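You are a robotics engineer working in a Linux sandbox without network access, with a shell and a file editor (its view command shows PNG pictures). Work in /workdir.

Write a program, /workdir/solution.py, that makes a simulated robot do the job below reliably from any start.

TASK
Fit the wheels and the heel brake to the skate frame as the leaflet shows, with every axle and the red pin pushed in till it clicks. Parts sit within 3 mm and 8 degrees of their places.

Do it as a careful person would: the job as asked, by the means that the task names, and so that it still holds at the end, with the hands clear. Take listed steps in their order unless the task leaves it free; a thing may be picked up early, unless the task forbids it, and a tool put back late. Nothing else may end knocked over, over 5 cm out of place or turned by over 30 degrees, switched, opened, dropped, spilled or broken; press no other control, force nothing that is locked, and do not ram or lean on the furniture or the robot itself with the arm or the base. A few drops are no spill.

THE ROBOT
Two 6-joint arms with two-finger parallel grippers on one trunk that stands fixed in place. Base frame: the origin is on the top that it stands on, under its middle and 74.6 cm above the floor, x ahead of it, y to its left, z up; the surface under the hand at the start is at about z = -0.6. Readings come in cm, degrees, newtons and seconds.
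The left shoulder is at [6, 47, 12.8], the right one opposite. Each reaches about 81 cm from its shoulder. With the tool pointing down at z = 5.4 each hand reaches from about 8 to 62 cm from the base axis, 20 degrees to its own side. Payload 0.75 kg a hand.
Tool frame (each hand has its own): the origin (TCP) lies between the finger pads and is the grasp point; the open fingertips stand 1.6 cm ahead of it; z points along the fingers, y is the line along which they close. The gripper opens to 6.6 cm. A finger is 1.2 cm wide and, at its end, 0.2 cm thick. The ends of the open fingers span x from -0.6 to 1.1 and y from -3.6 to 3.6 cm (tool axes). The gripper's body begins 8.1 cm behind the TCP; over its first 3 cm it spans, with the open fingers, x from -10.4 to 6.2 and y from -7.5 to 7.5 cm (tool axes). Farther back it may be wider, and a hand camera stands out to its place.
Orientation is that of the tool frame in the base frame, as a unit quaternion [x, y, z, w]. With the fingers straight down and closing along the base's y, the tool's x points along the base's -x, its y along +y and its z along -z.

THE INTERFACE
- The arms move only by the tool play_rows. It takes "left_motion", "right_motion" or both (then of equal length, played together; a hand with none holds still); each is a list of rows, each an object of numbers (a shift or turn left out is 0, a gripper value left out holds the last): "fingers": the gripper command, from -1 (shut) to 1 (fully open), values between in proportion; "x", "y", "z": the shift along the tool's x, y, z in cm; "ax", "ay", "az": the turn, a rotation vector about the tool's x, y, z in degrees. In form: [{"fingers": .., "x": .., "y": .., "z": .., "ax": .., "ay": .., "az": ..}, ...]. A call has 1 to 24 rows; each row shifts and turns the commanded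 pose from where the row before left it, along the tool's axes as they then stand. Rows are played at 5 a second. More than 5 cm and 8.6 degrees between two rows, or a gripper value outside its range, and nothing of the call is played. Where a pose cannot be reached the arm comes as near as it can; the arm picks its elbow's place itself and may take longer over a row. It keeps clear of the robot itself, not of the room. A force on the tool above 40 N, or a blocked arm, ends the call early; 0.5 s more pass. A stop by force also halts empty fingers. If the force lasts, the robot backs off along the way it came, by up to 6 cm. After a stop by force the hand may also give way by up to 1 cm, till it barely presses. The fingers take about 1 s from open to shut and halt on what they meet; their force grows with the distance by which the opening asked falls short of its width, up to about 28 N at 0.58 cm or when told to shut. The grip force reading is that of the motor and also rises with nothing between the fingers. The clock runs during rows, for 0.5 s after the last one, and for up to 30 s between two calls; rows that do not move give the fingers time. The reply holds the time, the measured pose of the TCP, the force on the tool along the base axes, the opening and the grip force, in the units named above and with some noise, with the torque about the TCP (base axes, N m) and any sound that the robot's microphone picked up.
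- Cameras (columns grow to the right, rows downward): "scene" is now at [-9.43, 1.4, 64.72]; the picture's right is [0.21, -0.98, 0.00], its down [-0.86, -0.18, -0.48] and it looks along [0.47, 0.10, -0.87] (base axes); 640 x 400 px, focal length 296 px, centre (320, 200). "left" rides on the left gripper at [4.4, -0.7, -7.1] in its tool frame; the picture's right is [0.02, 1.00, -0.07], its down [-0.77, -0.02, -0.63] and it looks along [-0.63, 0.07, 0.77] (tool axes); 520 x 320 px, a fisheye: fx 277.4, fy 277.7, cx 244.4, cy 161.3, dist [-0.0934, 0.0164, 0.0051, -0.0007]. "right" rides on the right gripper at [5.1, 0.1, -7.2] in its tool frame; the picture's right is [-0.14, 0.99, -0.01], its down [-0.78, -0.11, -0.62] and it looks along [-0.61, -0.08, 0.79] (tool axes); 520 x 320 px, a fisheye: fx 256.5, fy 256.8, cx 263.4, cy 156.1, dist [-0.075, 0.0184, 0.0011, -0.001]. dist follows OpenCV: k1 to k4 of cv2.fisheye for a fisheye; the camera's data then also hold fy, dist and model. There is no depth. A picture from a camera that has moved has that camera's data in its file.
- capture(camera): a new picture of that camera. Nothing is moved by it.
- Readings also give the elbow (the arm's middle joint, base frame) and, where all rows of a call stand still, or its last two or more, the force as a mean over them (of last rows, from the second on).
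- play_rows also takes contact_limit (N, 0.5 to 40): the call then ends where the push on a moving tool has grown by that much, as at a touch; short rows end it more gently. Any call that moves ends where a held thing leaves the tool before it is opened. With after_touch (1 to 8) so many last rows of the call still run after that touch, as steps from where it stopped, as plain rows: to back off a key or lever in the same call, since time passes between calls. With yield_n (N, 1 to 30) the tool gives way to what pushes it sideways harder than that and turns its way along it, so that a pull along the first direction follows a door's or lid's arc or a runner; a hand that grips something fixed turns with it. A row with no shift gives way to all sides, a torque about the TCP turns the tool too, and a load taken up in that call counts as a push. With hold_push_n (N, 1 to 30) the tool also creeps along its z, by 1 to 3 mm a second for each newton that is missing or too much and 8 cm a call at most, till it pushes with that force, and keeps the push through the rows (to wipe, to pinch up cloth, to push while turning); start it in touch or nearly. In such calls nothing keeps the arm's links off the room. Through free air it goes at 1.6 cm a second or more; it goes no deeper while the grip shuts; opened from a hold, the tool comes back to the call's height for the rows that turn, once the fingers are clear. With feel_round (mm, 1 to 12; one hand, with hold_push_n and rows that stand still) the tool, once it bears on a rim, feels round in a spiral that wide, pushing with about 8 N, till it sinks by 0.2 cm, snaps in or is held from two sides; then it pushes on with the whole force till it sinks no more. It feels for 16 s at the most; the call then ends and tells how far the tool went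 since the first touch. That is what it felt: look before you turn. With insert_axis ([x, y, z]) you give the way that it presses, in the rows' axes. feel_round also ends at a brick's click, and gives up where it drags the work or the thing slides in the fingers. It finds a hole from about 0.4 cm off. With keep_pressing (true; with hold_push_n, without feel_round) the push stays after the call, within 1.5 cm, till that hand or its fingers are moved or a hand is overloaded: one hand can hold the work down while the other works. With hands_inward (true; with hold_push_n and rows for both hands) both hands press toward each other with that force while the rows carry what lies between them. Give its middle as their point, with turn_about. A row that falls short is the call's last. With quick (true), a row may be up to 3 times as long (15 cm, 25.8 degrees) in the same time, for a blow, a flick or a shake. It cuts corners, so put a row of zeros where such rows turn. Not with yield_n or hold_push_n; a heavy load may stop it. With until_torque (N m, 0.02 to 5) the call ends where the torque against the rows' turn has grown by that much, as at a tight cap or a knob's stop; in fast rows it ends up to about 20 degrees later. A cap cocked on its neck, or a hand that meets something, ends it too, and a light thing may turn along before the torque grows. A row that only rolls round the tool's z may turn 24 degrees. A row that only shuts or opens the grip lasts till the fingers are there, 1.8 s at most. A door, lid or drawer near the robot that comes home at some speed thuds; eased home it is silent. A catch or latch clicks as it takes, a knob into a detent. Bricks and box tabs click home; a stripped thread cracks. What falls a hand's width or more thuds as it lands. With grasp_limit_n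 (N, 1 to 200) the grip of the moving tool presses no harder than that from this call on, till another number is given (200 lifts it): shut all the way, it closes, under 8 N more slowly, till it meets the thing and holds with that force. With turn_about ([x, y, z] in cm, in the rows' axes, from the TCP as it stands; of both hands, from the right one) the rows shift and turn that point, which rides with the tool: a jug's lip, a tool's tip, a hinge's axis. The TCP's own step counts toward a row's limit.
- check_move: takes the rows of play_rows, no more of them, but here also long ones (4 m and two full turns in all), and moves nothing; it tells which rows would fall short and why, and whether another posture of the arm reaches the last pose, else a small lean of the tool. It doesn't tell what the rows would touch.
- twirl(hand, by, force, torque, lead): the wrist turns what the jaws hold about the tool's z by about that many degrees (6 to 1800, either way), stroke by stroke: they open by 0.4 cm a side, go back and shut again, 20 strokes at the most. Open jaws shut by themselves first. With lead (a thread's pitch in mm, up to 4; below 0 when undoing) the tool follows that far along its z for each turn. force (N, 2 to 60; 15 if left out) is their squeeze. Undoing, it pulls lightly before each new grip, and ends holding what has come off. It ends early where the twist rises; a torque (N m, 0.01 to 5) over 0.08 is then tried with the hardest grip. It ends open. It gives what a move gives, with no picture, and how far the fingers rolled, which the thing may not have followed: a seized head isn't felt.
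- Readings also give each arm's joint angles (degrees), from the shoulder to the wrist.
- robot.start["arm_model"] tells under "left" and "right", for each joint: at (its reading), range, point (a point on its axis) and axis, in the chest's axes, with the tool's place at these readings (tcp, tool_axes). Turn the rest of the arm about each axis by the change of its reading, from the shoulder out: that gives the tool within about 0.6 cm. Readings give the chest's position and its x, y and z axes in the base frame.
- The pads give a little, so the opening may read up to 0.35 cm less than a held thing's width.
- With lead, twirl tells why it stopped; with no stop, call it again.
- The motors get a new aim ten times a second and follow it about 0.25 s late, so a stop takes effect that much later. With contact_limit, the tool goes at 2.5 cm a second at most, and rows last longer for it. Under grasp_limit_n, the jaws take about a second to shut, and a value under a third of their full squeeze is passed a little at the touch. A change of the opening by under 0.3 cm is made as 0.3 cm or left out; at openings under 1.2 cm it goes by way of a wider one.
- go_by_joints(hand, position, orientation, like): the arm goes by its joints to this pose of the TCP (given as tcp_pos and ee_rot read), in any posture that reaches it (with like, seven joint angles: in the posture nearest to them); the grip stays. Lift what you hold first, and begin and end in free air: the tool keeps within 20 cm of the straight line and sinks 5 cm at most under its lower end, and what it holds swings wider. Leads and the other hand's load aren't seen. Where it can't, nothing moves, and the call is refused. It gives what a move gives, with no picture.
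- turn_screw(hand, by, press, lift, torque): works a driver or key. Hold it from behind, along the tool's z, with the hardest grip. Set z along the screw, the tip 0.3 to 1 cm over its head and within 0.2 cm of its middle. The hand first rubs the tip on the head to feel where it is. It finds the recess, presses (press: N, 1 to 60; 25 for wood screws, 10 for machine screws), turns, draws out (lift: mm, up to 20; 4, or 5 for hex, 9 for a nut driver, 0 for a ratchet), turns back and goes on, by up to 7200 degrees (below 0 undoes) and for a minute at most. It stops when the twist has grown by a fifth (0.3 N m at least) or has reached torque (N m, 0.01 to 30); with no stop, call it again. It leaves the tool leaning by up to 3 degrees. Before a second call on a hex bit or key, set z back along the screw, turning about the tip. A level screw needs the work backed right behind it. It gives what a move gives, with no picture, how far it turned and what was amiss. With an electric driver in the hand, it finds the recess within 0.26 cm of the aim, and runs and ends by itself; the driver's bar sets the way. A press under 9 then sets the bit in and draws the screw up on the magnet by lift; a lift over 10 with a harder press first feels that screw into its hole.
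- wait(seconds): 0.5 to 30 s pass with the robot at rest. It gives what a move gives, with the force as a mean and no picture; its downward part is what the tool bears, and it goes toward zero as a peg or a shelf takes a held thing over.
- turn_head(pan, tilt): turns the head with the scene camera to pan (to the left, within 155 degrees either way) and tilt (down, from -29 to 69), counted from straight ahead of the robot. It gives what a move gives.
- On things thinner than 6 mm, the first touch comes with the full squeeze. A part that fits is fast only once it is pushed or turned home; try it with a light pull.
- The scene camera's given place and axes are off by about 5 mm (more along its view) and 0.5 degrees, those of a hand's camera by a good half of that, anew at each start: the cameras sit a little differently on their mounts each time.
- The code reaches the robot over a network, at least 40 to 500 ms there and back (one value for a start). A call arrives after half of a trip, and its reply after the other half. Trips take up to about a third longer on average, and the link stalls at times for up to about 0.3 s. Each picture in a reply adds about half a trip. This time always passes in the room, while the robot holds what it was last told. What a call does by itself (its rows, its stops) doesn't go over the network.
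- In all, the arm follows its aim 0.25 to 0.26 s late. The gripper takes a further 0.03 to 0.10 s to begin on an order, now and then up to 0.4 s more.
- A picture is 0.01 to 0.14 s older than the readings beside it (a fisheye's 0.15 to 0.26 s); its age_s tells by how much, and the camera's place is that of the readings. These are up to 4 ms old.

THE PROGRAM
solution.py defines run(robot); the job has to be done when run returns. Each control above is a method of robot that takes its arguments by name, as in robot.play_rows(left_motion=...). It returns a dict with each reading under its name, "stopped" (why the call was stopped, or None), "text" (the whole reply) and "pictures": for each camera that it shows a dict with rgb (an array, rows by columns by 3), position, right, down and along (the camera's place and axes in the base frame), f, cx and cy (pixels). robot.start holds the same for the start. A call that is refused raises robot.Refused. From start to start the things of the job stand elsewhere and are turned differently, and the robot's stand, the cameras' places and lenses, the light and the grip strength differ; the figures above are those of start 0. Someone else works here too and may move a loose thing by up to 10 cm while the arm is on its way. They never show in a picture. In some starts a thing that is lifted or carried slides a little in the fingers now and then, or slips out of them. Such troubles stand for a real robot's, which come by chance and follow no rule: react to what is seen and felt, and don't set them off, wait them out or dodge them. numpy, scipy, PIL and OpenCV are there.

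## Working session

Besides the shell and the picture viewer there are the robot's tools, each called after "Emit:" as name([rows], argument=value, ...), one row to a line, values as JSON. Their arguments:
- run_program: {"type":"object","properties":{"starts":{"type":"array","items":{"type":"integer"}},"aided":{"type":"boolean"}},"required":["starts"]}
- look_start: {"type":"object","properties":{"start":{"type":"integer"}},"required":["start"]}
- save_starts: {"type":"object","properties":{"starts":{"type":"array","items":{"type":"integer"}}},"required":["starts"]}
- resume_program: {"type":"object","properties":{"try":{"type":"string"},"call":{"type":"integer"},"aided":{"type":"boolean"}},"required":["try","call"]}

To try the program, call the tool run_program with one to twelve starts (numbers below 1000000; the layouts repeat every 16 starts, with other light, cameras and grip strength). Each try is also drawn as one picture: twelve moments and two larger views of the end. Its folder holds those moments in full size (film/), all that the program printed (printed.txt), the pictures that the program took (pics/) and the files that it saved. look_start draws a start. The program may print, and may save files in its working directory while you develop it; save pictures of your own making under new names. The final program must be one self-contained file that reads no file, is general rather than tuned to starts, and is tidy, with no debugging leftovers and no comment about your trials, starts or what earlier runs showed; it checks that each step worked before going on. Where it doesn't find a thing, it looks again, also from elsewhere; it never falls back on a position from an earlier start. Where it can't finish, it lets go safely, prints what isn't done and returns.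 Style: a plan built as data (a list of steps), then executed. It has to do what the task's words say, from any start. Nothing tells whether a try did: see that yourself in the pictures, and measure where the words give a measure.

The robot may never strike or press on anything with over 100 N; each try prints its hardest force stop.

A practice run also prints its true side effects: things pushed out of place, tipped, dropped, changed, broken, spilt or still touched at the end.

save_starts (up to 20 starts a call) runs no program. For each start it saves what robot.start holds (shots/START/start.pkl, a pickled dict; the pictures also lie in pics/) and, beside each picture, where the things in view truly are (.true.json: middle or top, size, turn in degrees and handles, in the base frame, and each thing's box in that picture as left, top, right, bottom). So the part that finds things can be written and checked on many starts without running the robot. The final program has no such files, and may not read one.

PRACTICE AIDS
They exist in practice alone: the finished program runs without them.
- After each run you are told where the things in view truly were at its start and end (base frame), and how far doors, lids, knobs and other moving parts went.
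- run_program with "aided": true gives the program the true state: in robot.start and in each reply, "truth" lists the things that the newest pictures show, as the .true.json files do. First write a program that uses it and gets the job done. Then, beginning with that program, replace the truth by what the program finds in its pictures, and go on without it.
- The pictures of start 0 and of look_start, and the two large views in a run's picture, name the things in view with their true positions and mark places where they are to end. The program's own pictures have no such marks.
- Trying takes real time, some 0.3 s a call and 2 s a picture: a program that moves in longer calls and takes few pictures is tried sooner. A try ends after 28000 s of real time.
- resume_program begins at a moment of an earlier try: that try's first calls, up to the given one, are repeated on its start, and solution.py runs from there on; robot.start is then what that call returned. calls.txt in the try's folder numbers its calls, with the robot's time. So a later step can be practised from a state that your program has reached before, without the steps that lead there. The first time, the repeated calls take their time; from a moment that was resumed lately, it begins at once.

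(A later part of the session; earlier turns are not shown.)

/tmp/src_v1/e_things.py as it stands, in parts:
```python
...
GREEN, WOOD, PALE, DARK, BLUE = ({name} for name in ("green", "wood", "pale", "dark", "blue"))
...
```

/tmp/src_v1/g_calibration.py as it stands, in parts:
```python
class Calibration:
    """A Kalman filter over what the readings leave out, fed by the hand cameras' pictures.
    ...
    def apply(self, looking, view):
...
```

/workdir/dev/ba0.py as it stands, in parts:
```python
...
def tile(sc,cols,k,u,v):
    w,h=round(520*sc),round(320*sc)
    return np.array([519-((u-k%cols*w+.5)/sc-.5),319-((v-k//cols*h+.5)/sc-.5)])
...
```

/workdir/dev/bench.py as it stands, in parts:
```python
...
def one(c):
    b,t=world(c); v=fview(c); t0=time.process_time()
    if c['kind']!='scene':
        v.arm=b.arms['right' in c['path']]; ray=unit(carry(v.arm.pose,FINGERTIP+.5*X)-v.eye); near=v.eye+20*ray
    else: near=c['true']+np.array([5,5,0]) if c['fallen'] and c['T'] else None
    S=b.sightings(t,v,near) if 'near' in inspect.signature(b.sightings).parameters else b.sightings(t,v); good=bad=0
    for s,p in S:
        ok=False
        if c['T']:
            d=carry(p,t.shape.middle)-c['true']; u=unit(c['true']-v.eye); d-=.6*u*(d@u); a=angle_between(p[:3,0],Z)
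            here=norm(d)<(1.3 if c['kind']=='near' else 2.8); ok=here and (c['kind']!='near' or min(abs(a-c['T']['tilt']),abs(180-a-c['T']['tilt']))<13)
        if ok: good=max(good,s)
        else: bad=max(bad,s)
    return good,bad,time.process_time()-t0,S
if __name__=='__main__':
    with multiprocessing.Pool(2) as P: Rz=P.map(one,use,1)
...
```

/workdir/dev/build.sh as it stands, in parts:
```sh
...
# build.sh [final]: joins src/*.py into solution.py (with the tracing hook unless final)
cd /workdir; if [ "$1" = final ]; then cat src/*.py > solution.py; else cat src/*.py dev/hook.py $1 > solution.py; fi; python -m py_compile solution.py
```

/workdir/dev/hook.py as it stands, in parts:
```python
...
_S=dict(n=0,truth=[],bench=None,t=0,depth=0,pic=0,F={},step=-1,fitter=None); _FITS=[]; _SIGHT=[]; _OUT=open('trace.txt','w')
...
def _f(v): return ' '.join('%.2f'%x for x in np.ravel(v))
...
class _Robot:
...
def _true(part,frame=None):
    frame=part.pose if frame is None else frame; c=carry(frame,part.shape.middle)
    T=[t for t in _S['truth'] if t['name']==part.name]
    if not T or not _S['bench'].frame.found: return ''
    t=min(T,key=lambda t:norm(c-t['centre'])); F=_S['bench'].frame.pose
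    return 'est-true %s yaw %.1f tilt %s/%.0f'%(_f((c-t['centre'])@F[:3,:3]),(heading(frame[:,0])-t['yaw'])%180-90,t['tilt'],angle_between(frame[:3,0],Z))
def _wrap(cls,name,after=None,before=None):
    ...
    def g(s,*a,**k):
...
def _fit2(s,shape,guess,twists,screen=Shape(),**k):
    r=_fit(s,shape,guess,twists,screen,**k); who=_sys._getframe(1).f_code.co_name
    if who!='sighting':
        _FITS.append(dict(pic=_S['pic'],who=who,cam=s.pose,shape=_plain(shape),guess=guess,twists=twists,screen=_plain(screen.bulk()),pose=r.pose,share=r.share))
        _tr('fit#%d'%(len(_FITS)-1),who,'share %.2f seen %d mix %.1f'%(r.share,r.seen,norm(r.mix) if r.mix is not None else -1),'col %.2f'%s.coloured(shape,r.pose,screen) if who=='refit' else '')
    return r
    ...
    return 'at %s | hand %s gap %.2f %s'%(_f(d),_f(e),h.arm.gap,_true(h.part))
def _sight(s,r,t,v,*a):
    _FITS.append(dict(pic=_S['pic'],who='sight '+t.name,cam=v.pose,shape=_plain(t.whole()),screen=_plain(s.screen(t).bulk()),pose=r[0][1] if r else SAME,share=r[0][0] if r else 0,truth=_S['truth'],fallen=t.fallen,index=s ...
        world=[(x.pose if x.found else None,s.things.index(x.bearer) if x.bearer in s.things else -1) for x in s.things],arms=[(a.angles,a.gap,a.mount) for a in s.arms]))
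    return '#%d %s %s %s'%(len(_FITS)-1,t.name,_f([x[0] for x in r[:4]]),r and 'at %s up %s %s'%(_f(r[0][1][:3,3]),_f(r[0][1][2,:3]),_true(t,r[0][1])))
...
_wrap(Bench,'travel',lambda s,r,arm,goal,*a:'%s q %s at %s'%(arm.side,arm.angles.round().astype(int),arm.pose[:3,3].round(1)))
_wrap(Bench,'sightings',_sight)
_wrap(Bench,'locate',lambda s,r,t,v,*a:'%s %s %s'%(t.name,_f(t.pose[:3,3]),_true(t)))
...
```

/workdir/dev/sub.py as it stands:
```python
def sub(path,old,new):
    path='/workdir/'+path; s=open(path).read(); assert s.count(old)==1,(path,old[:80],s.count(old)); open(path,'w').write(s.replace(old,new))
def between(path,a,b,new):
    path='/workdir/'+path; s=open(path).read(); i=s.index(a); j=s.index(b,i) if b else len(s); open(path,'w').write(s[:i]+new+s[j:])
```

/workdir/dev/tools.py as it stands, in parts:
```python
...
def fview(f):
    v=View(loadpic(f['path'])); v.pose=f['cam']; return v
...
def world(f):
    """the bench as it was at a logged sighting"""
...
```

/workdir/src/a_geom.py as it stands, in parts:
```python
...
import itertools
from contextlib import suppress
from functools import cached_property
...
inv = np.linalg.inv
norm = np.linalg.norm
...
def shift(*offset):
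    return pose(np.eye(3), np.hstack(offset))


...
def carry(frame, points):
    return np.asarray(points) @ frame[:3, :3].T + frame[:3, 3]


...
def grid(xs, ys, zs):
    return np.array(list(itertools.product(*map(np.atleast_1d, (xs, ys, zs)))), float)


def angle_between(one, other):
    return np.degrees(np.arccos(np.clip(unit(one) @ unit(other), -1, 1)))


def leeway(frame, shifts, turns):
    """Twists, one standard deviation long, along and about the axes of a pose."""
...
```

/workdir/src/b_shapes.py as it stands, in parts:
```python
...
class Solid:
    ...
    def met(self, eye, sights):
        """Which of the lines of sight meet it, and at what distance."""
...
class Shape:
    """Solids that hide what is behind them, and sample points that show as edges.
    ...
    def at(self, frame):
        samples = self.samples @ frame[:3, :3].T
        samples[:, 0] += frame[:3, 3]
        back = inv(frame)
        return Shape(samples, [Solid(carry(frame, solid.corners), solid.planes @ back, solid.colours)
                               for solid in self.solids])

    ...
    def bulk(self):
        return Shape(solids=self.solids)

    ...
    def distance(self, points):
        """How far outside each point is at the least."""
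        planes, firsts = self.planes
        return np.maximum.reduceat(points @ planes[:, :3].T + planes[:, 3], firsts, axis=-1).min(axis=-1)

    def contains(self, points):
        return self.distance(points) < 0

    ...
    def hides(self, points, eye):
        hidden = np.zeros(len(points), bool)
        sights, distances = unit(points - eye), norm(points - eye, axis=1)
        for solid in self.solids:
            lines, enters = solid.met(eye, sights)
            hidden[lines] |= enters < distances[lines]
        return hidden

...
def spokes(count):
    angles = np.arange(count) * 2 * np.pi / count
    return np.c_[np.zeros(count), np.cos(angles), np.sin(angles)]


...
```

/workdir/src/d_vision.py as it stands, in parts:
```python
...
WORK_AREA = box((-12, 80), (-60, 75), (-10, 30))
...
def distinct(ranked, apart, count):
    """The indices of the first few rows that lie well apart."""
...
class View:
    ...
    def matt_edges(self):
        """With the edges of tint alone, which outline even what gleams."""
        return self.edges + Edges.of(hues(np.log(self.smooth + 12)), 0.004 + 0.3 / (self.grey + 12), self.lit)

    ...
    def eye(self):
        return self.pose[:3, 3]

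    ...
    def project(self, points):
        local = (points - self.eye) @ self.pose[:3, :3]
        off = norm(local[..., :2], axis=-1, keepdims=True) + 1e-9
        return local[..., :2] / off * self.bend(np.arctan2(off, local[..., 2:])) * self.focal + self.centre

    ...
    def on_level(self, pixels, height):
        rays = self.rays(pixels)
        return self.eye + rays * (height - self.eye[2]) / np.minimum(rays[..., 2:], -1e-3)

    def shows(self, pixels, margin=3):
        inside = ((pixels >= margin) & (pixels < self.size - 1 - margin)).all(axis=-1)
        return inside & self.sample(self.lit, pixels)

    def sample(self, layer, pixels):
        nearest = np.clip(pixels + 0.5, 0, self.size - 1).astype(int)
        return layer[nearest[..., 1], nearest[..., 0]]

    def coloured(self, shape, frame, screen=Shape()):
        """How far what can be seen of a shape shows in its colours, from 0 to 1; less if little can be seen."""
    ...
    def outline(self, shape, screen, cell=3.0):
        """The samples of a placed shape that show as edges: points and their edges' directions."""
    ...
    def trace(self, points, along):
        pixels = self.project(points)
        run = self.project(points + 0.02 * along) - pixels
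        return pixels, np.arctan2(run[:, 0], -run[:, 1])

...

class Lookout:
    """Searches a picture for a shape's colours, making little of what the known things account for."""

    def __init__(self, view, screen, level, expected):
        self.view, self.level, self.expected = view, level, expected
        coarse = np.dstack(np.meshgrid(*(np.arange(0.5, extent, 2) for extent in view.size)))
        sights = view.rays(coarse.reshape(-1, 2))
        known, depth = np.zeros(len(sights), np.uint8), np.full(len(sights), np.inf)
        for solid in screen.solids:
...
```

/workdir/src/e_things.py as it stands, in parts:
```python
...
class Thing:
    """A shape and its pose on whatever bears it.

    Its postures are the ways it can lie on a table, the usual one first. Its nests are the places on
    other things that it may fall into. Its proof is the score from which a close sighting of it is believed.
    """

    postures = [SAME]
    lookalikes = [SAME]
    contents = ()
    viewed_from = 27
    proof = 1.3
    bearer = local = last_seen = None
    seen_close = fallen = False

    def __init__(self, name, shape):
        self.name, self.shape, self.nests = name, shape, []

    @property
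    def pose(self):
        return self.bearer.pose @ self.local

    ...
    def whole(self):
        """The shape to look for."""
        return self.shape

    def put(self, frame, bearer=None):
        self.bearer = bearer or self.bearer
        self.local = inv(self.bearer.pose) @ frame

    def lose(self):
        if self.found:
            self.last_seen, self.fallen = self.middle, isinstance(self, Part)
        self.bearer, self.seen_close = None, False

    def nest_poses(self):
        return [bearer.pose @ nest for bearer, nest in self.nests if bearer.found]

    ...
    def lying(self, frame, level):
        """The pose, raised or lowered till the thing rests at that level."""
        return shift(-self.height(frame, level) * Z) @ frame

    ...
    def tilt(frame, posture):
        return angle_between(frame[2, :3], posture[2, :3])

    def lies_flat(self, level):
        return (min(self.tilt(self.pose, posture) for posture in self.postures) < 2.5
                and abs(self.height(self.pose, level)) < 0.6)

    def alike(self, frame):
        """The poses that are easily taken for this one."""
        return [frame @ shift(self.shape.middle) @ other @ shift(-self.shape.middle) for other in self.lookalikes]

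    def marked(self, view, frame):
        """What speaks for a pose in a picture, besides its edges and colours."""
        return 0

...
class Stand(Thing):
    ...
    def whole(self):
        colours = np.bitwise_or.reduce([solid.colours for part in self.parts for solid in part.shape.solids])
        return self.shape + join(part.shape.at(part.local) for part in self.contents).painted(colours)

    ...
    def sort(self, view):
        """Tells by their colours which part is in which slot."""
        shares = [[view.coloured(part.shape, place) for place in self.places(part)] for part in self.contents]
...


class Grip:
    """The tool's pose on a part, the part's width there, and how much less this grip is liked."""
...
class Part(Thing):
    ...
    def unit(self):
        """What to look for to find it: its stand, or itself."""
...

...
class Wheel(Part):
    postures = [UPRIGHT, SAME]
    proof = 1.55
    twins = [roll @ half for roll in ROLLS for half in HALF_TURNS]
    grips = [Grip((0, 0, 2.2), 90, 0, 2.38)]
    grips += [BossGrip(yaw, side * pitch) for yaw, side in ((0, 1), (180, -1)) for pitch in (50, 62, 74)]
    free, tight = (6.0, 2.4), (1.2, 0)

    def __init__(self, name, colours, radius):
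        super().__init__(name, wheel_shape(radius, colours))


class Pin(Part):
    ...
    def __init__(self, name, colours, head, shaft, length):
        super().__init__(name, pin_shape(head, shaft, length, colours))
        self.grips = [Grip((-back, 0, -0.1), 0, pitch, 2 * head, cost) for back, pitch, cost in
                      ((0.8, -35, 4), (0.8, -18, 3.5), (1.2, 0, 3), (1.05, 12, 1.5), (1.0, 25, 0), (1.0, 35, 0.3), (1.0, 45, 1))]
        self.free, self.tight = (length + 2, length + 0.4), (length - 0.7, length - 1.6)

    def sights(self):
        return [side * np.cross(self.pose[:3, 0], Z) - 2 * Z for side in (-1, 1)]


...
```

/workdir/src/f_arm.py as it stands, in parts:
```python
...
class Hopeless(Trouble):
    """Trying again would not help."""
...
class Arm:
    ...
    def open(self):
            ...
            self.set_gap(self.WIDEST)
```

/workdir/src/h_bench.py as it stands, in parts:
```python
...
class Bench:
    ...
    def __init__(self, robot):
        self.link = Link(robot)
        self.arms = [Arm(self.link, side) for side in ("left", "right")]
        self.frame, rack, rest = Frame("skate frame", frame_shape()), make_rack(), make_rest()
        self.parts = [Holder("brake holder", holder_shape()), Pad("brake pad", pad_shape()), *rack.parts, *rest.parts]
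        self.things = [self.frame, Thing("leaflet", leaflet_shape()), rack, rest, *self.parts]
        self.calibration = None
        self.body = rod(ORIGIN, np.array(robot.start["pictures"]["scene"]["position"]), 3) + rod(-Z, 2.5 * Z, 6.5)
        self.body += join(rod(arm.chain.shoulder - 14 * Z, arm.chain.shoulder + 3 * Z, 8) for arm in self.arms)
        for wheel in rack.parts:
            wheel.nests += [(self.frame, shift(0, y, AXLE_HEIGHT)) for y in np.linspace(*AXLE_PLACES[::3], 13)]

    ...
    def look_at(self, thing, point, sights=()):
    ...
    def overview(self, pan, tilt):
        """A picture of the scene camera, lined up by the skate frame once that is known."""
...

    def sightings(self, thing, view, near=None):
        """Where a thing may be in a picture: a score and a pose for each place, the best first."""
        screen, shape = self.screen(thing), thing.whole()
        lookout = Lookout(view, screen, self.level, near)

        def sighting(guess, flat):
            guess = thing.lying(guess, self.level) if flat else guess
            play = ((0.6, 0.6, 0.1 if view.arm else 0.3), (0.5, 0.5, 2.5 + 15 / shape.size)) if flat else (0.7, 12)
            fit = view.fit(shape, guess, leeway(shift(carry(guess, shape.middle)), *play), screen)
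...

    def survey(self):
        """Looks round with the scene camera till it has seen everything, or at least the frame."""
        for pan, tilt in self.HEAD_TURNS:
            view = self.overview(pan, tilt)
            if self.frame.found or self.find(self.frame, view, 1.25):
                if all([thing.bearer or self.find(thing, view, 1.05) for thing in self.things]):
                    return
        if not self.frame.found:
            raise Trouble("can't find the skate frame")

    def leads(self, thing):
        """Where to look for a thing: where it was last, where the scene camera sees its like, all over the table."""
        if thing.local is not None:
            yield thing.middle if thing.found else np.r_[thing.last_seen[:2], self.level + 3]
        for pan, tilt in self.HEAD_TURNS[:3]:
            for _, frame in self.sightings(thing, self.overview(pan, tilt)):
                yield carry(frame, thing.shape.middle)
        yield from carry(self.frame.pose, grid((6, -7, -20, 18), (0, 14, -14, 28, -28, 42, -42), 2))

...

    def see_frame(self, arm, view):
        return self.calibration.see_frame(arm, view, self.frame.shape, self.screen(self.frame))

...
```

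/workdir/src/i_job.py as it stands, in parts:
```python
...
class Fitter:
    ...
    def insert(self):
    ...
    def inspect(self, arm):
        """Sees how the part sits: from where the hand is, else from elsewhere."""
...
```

View /tmp/a.png

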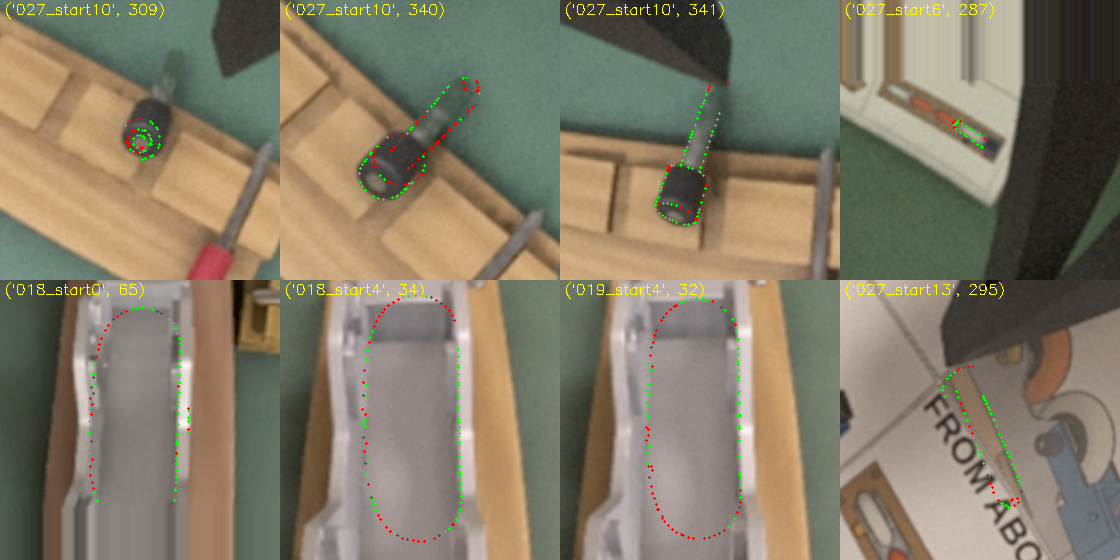

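```bash
cd /workdir && cp -r src /tmp/src_before_lookout && python - <<'E'
exec(open('dev/sub.py').read())
V='src/d_vision.py'; B='src/h_bench.py'; T='src/e_things.py'
s=open(V).read(); i=s.index('class Lookout:'); open(V,'w').write(s[:i].rstrip('\n')+'\n\n')
open('src/e_zlookout.py','w').write('''
# ---------------------------------------------------------------- looking for things

Sighting = namedtuple("Sighting", "score pose flat")


def best_first(sightings):
    return sorted((sighting for sighting in sightings if sighting.score > 0.9), key=itemgetter(0), reverse=True)


class Lookout:
    """Searches a picture for a thing, making little of what the known things account for."""

    def __init__(self, thing, view, screen, level, expected):
        self.thing, self.shape, self.view, self.screen = thing, thing.whole(), view, screen
        self.level, self.expected = level, expected
        coarse = np.dstack(np.meshgrid(*(np.arange(0.5, extent, 2) for extent in view.size)))
        sights = view.rays(coarse.reshape(-1, 2))
        known, depth = np.zeros(len(sights), np.uint8), np.full(len(sights), np.inf)
        for solid in screen.solids:
            lines, enters = solid.met(view.eye, sights)
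            known[lines] |= solid.colours
            depth[lines] = np.minimum(depth[lines], enters)
        known, self.depth = (layer.reshape(coarse.shape[:2]).repeat(2, 0).repeat(2, 1) for layer in (known, depth))
        self.known = np.bitwise_or.reduce([np.roll(known, step, (0, 1)) for step in itertools.product((-3, 0, 3), repeat=2)])
        self.plain = view.colours & (self.known | GREEN) > 0
        points, along = view.outline(screen, Shape())
        _, miss, trust = view.edges.match(*view.trace(points, along))
        self.traces = points[(trust > 0.3) & (np.abs(miss) < 2)]

    def nearness(self, points):
        """From 1 where the thing is expected down to 0 far from there."""
        return 1 if self.expected is None else 1 / (1 + (norm(points - self.expected, axis=-1) / 15) ** 2)

    def belied(self, frame):
        """How many edge samples of the known things show, though the thing would hide them."""
        view, shape = self.view, self.shape.bulk().at(frame)
        middle = view.project(shape.middle)
        rays = view.rays(middle + 1.12 * (view.project(self.traces) - middle))
        return shape.hides(view.eye + rays * norm(self.traces - view.eye, axis=1)[:, None], view.eye).sum()

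    def apart(self, points):
        """For each set of points, the share of its surroundings that shows just the table and the known things."""
        view, ways = self.view, spokes(12)[:, 1:]
        pixels, distances = view.project(points), norm(points[:, :1] - view.eye, axis=2, keepdims=True)
        corners = np.take_along_axis(pixels, np.argmax(pixels @ ways.T, axis=1)[..., None], 1)
        corners += ways * (2.5 + 0.5 * view.focal / distances)
        sides = np.roll(corners, 1, axis=1) - corners
        plain = np.mean([view.sample(self.plain, corners + part * sides) for part in (0.17, 0.5, 0.83)], axis=0)
        return np.average(plain, 1, norm(sides, axis=2))

    def rate(self, turns, middles):
        """The area that shows the thing's colours less the area that doesn't, as far as it stands apart.

        What gleams may show in any colour, so its outline has to run along edges instead.
        """
        view, shape, backs = self.view, self.shape, turns.inv().as_matrix()
        points, normals, colours = shape.skin
        points, normals = (points - shape.middle) @ backs + middles[:, None], normals @ backs
        distances, pixels = norm(points - view.eye, axis=2), view.project(points)
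        facing = (normals * (view.eye - points)).sum(axis=2) / distances
        match, known = (view.sample(layer, pixels) & colours > 0 for layer in (view.colours, self.known))
        hidden = view.sample(self.depth, pixels) < distances - 0.5
        evidence = np.where(match, np.where(known | hidden, 0.2, 1), np.where(hidden, 0, -1))
        if shape.gleams:
            on_edge = view.sample(view.matt_edges.distances.min(axis=0), pixels) < 2
            outlined = np.average(on_edge, 1, np.exp(-(facing / 0.4) ** 2))[:, None]
            evidence = np.where(colours == shape.solids[0].colours, evidence, 0.5 + 0.3 * evidence) * outlined ** 2
        return (evidence * np.maximum(facing, 0) / distances ** 2).mean(axis=1) * (0.05 + self.apart(points) ** 2)

    def heights(self, points, turns):
        return self.level - (turns.as_matrix()[:, 2] @ points.T).min(axis=1, keepdims=True)

    def spot(self, tumbles, count):
        """The likeliest poses: in one of its postures on the table or, if it tumbles, any way on anything."""
        view, shape, random, tries = self.view, self.shape, np.random.default_rng(0), 3000
        main, (points, _, colours) = shape.solids[0].colours, shape.skin
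        points, size = points - shape.middle, shape.size
        _, blobs, stats, _ = cv2.connectedComponentsWithStats(view.colours & ~self.known & main)
        pixels = np.argwhere(view.colours & main)[:, ::-1]
        pixels = pixels[WORK_AREA.contains(view.on_level(pixels, self.level))]
        if not len(pixels):
            return []
        areas = stats[view.sample(blobs, pixels), cv2.CC_STAT_AREA]
        chances = self.nearness(view.on_level(pixels, self.level)) / np.sqrt(areas + 50)
        pixels = random.choice(pixels, tries, p=chances / chances.sum())
        loose = tumbles & (random.random((tries, 1)) < 0.6)
        turns = (Rotation.from_rotvec(random.uniform(-np.pi, np.pi, (tries, 3)) * np.where(loose, 1, Z))
                 * Rotation.from_matrix(random.choice(self.thing.postures, tries)[:, :3, :3]))
        lifts = loose * random.exponential(2, (tries, 1))
        offsets = turns.apply(random.choice(points[colours == main], tries))
        aims = view.on_level(pixels, self.heights(points, turns) + lifts + offsets[:, 2:]) - offsets
        for jitter in (0.25, 0.18, 0.12, 0.08, 0.05, 0.03, 0):
            heights = self.heights(points, turns) + lifts
            middles = view.eye + (aims - view.eye) * (heights - view.eye[2]) / (aims[:, 2:] - view.eye[2])
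            to_table = (view.eye[2] - self.level) / unit(view.eye - middles)[:, 2]
            scores = self.rate(turns, middles) * to_table ** 2 * (1 - 0.04 * lifts[:, 0]) * (1 + self.nearness(middles))
            ranked = np.argsort(-scores)[:600]
            placed = points @ turns[ranked].inv().as_matrix()
            looks = (placed.transpose(0, 2, 1) @ placed).reshape(-1, 9) / (len(points) * size)
            feet = view.eye + unit(middles - view.eye) * to_table[:, None]
            best = ranked[distinct(np.c_[feet[ranked], looks, 2 * placed.mean(axis=1)], 0.4 * size, 20)]
            kin = np.tile(best, 40)
            noise = jitter * random.standard_normal((len(kin), 7))
            noise[:len(best)] = 0
            loose, aims = loose[kin], middles[kin] + size * noise[:, :3]
            turns = Rotation.from_rotvec(1.5 * noise[:, 3:6] * np.where(loose, 1, Z)) * turns[kin]
            lifts = loose * np.clip(lifts[kin] + 6 * noise[:, 6:], 0, 9)
        return [pose(rotation, aim) @ shift(-shape.middle) for rotation, aim, _ in zip(turns.as_matrix(), aims, best[:count])]

    def judge(self, guess, flat, freedom=1.0):
        """Fits the thing near a guess; scores its edges, its colours and how likely it is to lie so."""
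        thing, shape, view, screen = self.thing, self.shape, self.view, self.screen
        guess = thing.lying(guess, self.level) if flat else guess
        play = ((0.6, 0.6, 0.1 if view.arm else 0.3), (0.5, 0.5, 2.5 + 15 / shape.size)) if flat else (0.7, 12)
        fit = view.fit(shape, guess, freedom * leeway(shift(carry(guess, shape.middle)), *play), screen)
        skin, sight = carry(fit.pose, shape.skin[0]), carry(fit.pose, shape.middle) - view.eye
        gaps = screen.distance(skin)
        if fit.share < 0.35 or (gaps < 0).mean() > thing.most_sunk:
            return Sighting(0, guess, flat)
        height = 0 if flat else thing.height(fit.pose, self.level)
        frame = shift(-min(height, 0) * sight / sight[2]) @ fit.pose
        score = fit.merit + view.coloured(shape, fit.pose, screen) + thing.marked(view, fit.pose, screen)
        score += 0.05 * flat + 0.05 * (thing.tilt(fit.pose, thing.postures[0]) < 20)
        score -= 0.3 * abs(np.clip(min(height, max(gaps.min(), 0)), -0.8, 0.8)) + self.belied(frame) / fit.seen
        if thing.fallen:
            score += min(self.apart(skin[None])[0] - 0.75, 0) + 0.2 * (self.nearness(view.eye + sight) - 1)
        return Sighting(score, frame, flat)

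    def sightings(self):
        """The different poses that the thing may have, the best first."""
        thing = self.thing
        found = [self.judge(guess, True) for guess in self.spot(False, 4)]
        if thing.found:
            found.append(self.judge(thing.pose, thing.lies_flat(self.level)))
        if thing.fallen:
            guesses = [nest for nest in thing.nest_poses() if self.view.coloured(self.shape, nest, self.screen) > 0.5]
            guesses += [sighting.pose for sighting in best_first(found)] + self.spot(True, 12)
            found += [self.judge(guess, False) for guess in guesses]
        for _, frame, flat in sorted(found, key=itemgetter(0))[-2:]:
            found += [self.judge(guess, flat) for guess in thing.alike(frame)]
        found = best_first(found)
        looks = np.array([np.r_[carry(frame, self.shape.middle), 4 * frame[:3, 0], 2 * flat] for _, frame, flat in found])
        return [found[index] for index in distinct(looks, 1, 5)]

    def places(self):
        middles = np.array([carry(sighting.pose, self.shape.middle) for sighting in self.sightings()])
        return middles[distinct(middles, 4, 3)]

    def agreed(self, other, sighting):
        """A sighting as this and another picture bear it out together."""
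        for freedom in (1, 0.35):
            there = other.judge(sighting.pose, sighting.flat, freedom)
            sighting = self.judge(there.pose, there.flat, freedom)
        return sighting._replace(score=(there.score + sighting.score) / 2)


''')
sub('src/a_geom.py',"from contextlib","from collections import namedtuple\nfrom contextlib")
sub(T,"Its proof is the score from which a close sighting of it is believed.","In them, some share of it may seem sunk into the other thing.")
sub(T,"    proof = 1.3\n","    most_sunk = 0.22\n"); sub(T,"    proof = 1.55\n","    most_sunk = 0.4\n")
s=open(T).read().replace("def marked(self, view, frame):","def marked(self, view, frame, screen):"); open(T,'w').write(s)
sub(T,'''        return [side * np.cross(self.pose[:3, 0], Z) - 2 * Z for side in (-1, 1)]
''','''        return [side * np.cross(self.pose[:3, 0], Z) - 1.5 * Z for side in (-1, 1)]

    def marked(self, view, frame, screen):
        """How well the head shows."""
        return 0.5 * (view.coloured(self.head, frame, screen) - 0.7)
''')
sub(T,'''        self.grips = [Grip((-back''','''        self.head = Shape(solids=self.shape.solids[:1])
        self.grips = [Grip((-back''')
between(B,'    def sightings(self, thing, view, near=None):','    def survey(self):','''    def lookout(self, thing, view, expected=None):
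        return Lookout(thing, view, self.screen(thing), self.level, expected)

    def adopt(self, thing, frame, view):
        if thing is self.frame:
            self.calibration = Calibration(self.arms, frame)
        thing.put(frame, self.calibration)
        if thing.contents:
            thing.sort(view)

    def find(self, thing, view, least):
        """Takes a thing's pose from a picture, if it shows there well enough; tells whether it does."""
        found = [sighting.pose for sighting in self.lookout(thing, view).sightings() if sighting.score > least]
        if found:
            self.adopt(thing, found[0], view)
        return bool(found)

''')
between(B,'''            for _, frame in self.sightings(thing, self.overview''','    def see_frame(','''            yield from self.lookout(thing, self.overview(pan, tilt), thing.last_seen).places()
        yield from carry(self.frame.pose, grid((6, -7, -20, 18), (0, 14, -14, 28, -28, 42, -42), 2))

    def examine(self, thing, point):
        """Looks at a point, then from other sides at what shows there; yields what two pictures agree on."""
        before, earlier, sights = None, [], []
        for _ in range(4):
            view = self.look_at(thing, point, sights)
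            lookout = self.lookout(thing, view, point)
            found = lookout.sightings()
            agreed = best_first(lookout.agreed(before, sighting) for sighting in found + earlier) if before else []
            if not agreed and not (found and found[0].score > 1.15):
                return
            self.adopt(thing, (agreed + found)[0].pose, view)
            if agreed and norm(thing.middle - point) < 4:
                yield agreed[0].score, thing.pose, view
            before, earlier, point = lookout, found, thing.middle
            sights = [sight for sight in thing.sights() if angle_between(sight, point - view.eye) > 20]

    def seek(self, thing):
        """Looks for a thing with the hands' cameras; the longer it takes, the less sure a sighting will do."""
        visited, seen = [], []
        for point in self.leads(thing):
            if all(norm(point - other) > 4 for other in visited):
                enough = max(1.5 - 0.04 * len(visited), 1.1)
                visited.append(point)
                with suppress(Trouble):
                    for sighting in self.examine(thing, point):
                        seen.append(sighting)
                        if sighting[0] > enough:
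                            break
                score, frame, view = max(seen, key=itemgetter(0), default=(0, None, None))
                if score > enough:
                    thing.seen_close = True
                    return self.adopt(thing, frame, view)
                thing.lose()
        raise Hopeless(f"can't find the {thing.name}")

''')
# dev
sub('dev/hook.py',"""def _sight(s,r,t,v,*a):
""","""def _sight(lo,r):
    s,t,v=_S['bench'],lo.thing,lo.view
""")
sub('dev/hook.py',"_wrap(Bench,'sightings',_sight)","""_wrap(Lookout,'sightings',_sight)
_wrap(Lookout,'agreed',lambda s,r,*a:'%.2f %s %s'%(r.score,r.flat,_true(s.thing,r.pose)) if r.score>1 else '')
_wrap(Bench,'seek',lambda s,r,t:'%s at %s up %s %s'%(t.name,_f(t.middle),_f(t.pose[2,:3]),_true(t)))""")
sub('dev/hook.py',"who!='sighting'","who!='judge'")
sub('dev/bench.py',"S=b.sightings(t,v,near) if 'near' in inspect.signature(b.sightings).parameters else b.sightings(t,v)","S=[x[:2] for x in b.lookout(t,v,near).sightings()]")
E
cat > dev/pairs.py <<'E'
# pairs.py names... : two-view agreement on logged pairs of near views of the same scene
import sys; sys.argv.insert(1,'x'); __name__='x'; exec(open('/workdir/dev/bench.py').read()); __name__='__main__'
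G=collections.defaultdict(list)
for c in C:
    if c['kind']=='near' and any(a in c['name'] for a in sys.argv[2:]): G[c['run'],c['name'],tuple(c['T']['centre'])].append(c)
pairs=[p for g in G.values() for p in [(a,b) for a,b in zip(g,g[1:]) if angle_between(a['true']-a['cam'][:3,3],b['true']-b['cam'][:3,3])>12][:4]]
def two(p):
    L=[];F=[]
    for c in p:
        b,t=world(c); v=fview(c); v.arm=b.arms['right' in c['path']]; t.bearer=None
        if F: t.put(F[0].pose,b.calibration)
        L.append(b.lookout(t,v,c['true']+[3,3,0])); F+=L[-1].sightings()
    A=best_first(L[1].agreed(L[0],s) for s in F); good=bad=0; err=None
    for s,P,_ in A[::-1]:
        d=carry(P,t.shape.middle)-c['true']; a=angle_between(P[:3,0],Z); e=min(abs(a-c['T']['tilt']),abs(180-a-c['T']['tilt']))
        if norm(d)<1.2 and e<8 and (t.fallen or t.name not in('brake pad','brake holder') or P[2,2]>.9): good=s
        else: bad=s
        err=norm(d),e
    return good,bad,err
with multiprocessing.Pool(2) as P: Rz=P.map(two,pairs,1)
for name in sorted({p[0]['name'] for p in pairs}):
    r=[(p[1],x) for p,x in zip(pairs,Rz) if p[0]['name']==name]; g=np.array([x[0] for c,x in r]); f=np.array([x[1] for c,x in r]); hit=g>f
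    print('%-12s %2d/%2d low %s false %s margins %s'%(name,hit.sum(),len(r),np.sort(g[hit])[:4],np.sort(f)[::-1][:4],np.sort((g-f)[hit])[:4]),*['%s:%d(%.2f %s)'%(c['run'].replace('start',''),c['k'],x[1],x[2] and np.round(x[2],1)) for c,x in r if x[0]<=x[1]])
E
time python dev/pairs.py axle pin wheel pad holder
```

```text
black axle    7/ 9 low [1.29 1.31 1.35 1.39] false [1.37 1.28 1.23 1.2 ] margins [0.07 0.13 0.15 0.32] 027_10:340(0.00 None) 027_10:341(0.98 [ 2.8 43.8])
brake holder 51/51 low [1.74 1.74 1.75 1.75] false [1.86 1.83 1.82 1.82] margins [0.02 0.03 0.05 0.05]
brake pad    26/26 low [1.63 1.74 1.75 1.78] false [1.78 1.77 1.76 1.74] margins [0.07 0.19 0.19 0.22]
gold axle    16/16 low [1.1  1.14 1.41 1.45] false [1.22 1.21 1.2  1.11] margins [0.42 0.45 0.45 0.47]
orange wheel 15/15 low [1.46 1.51 1.53 1.56] false [0 0 0 0] margins [1.46 1.51 1.53 1.56]
red pin       4/ 4 low [1.63 1.64 1.68 1.91] false [1.16 1.14 0.   0.  ] margins [0.47 0.54 1.64 1.91]
white wheel  17/17 low [1.67 1.7  1.74 1.76] false [1.34 0.97 0.   0.  ] margins [0.36 1.06 1.67 1.74]
real	7m43.416s
user	14m22.201s
sys	0m31.762s
```

```bash
cd /workdir && wc -l src/*.py && cat dev/build.sh && ls dev
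```

```text
   85 src/a_geom.py
  184 src/b_shapes.py
  102 src/c_models.py
  254 src/d_vision.py
  233 src/e_things.py
  157 src/e_zlookout.py
  266 src/f_arm.py
   60 src/g_calibration.py
  274 src/h_bench.py
  373 src/i_job.py
 1988 total
#!/bin/sh
# build.sh [final]: joins src/*.py into solution.py (with the tracing hook unless final)
cd /workdir; if [ "$1" = final ]; then cat src/*.py > solution.py; else cat src/*.py dev/hook.py $1 > solution.py; fi; python -m py_compile solution.py
D.pkl
V.pkl
acc.py
ba0.py
base0.py
bench.py
build.sh
case.py
cases.pkl
cases.py
clicks.py
e1.py
e2.py
e3.py
e4.py
e5.py
e6.py
errfit.py
fake.py
frames.py
hook.py
mont.py
pairs.py
plans.py
pm.py
relays.py
resight.py
s.sh
scene1.pkl
scene10.pkl
scene4.pkl
scene6.pkl
scene8.pkl
scenes.py
show.py
slides.py
sub.py
t.sh
tools.py
why.py
x_all.py
x_probe.py
x_wheels.py
zoom.py
```

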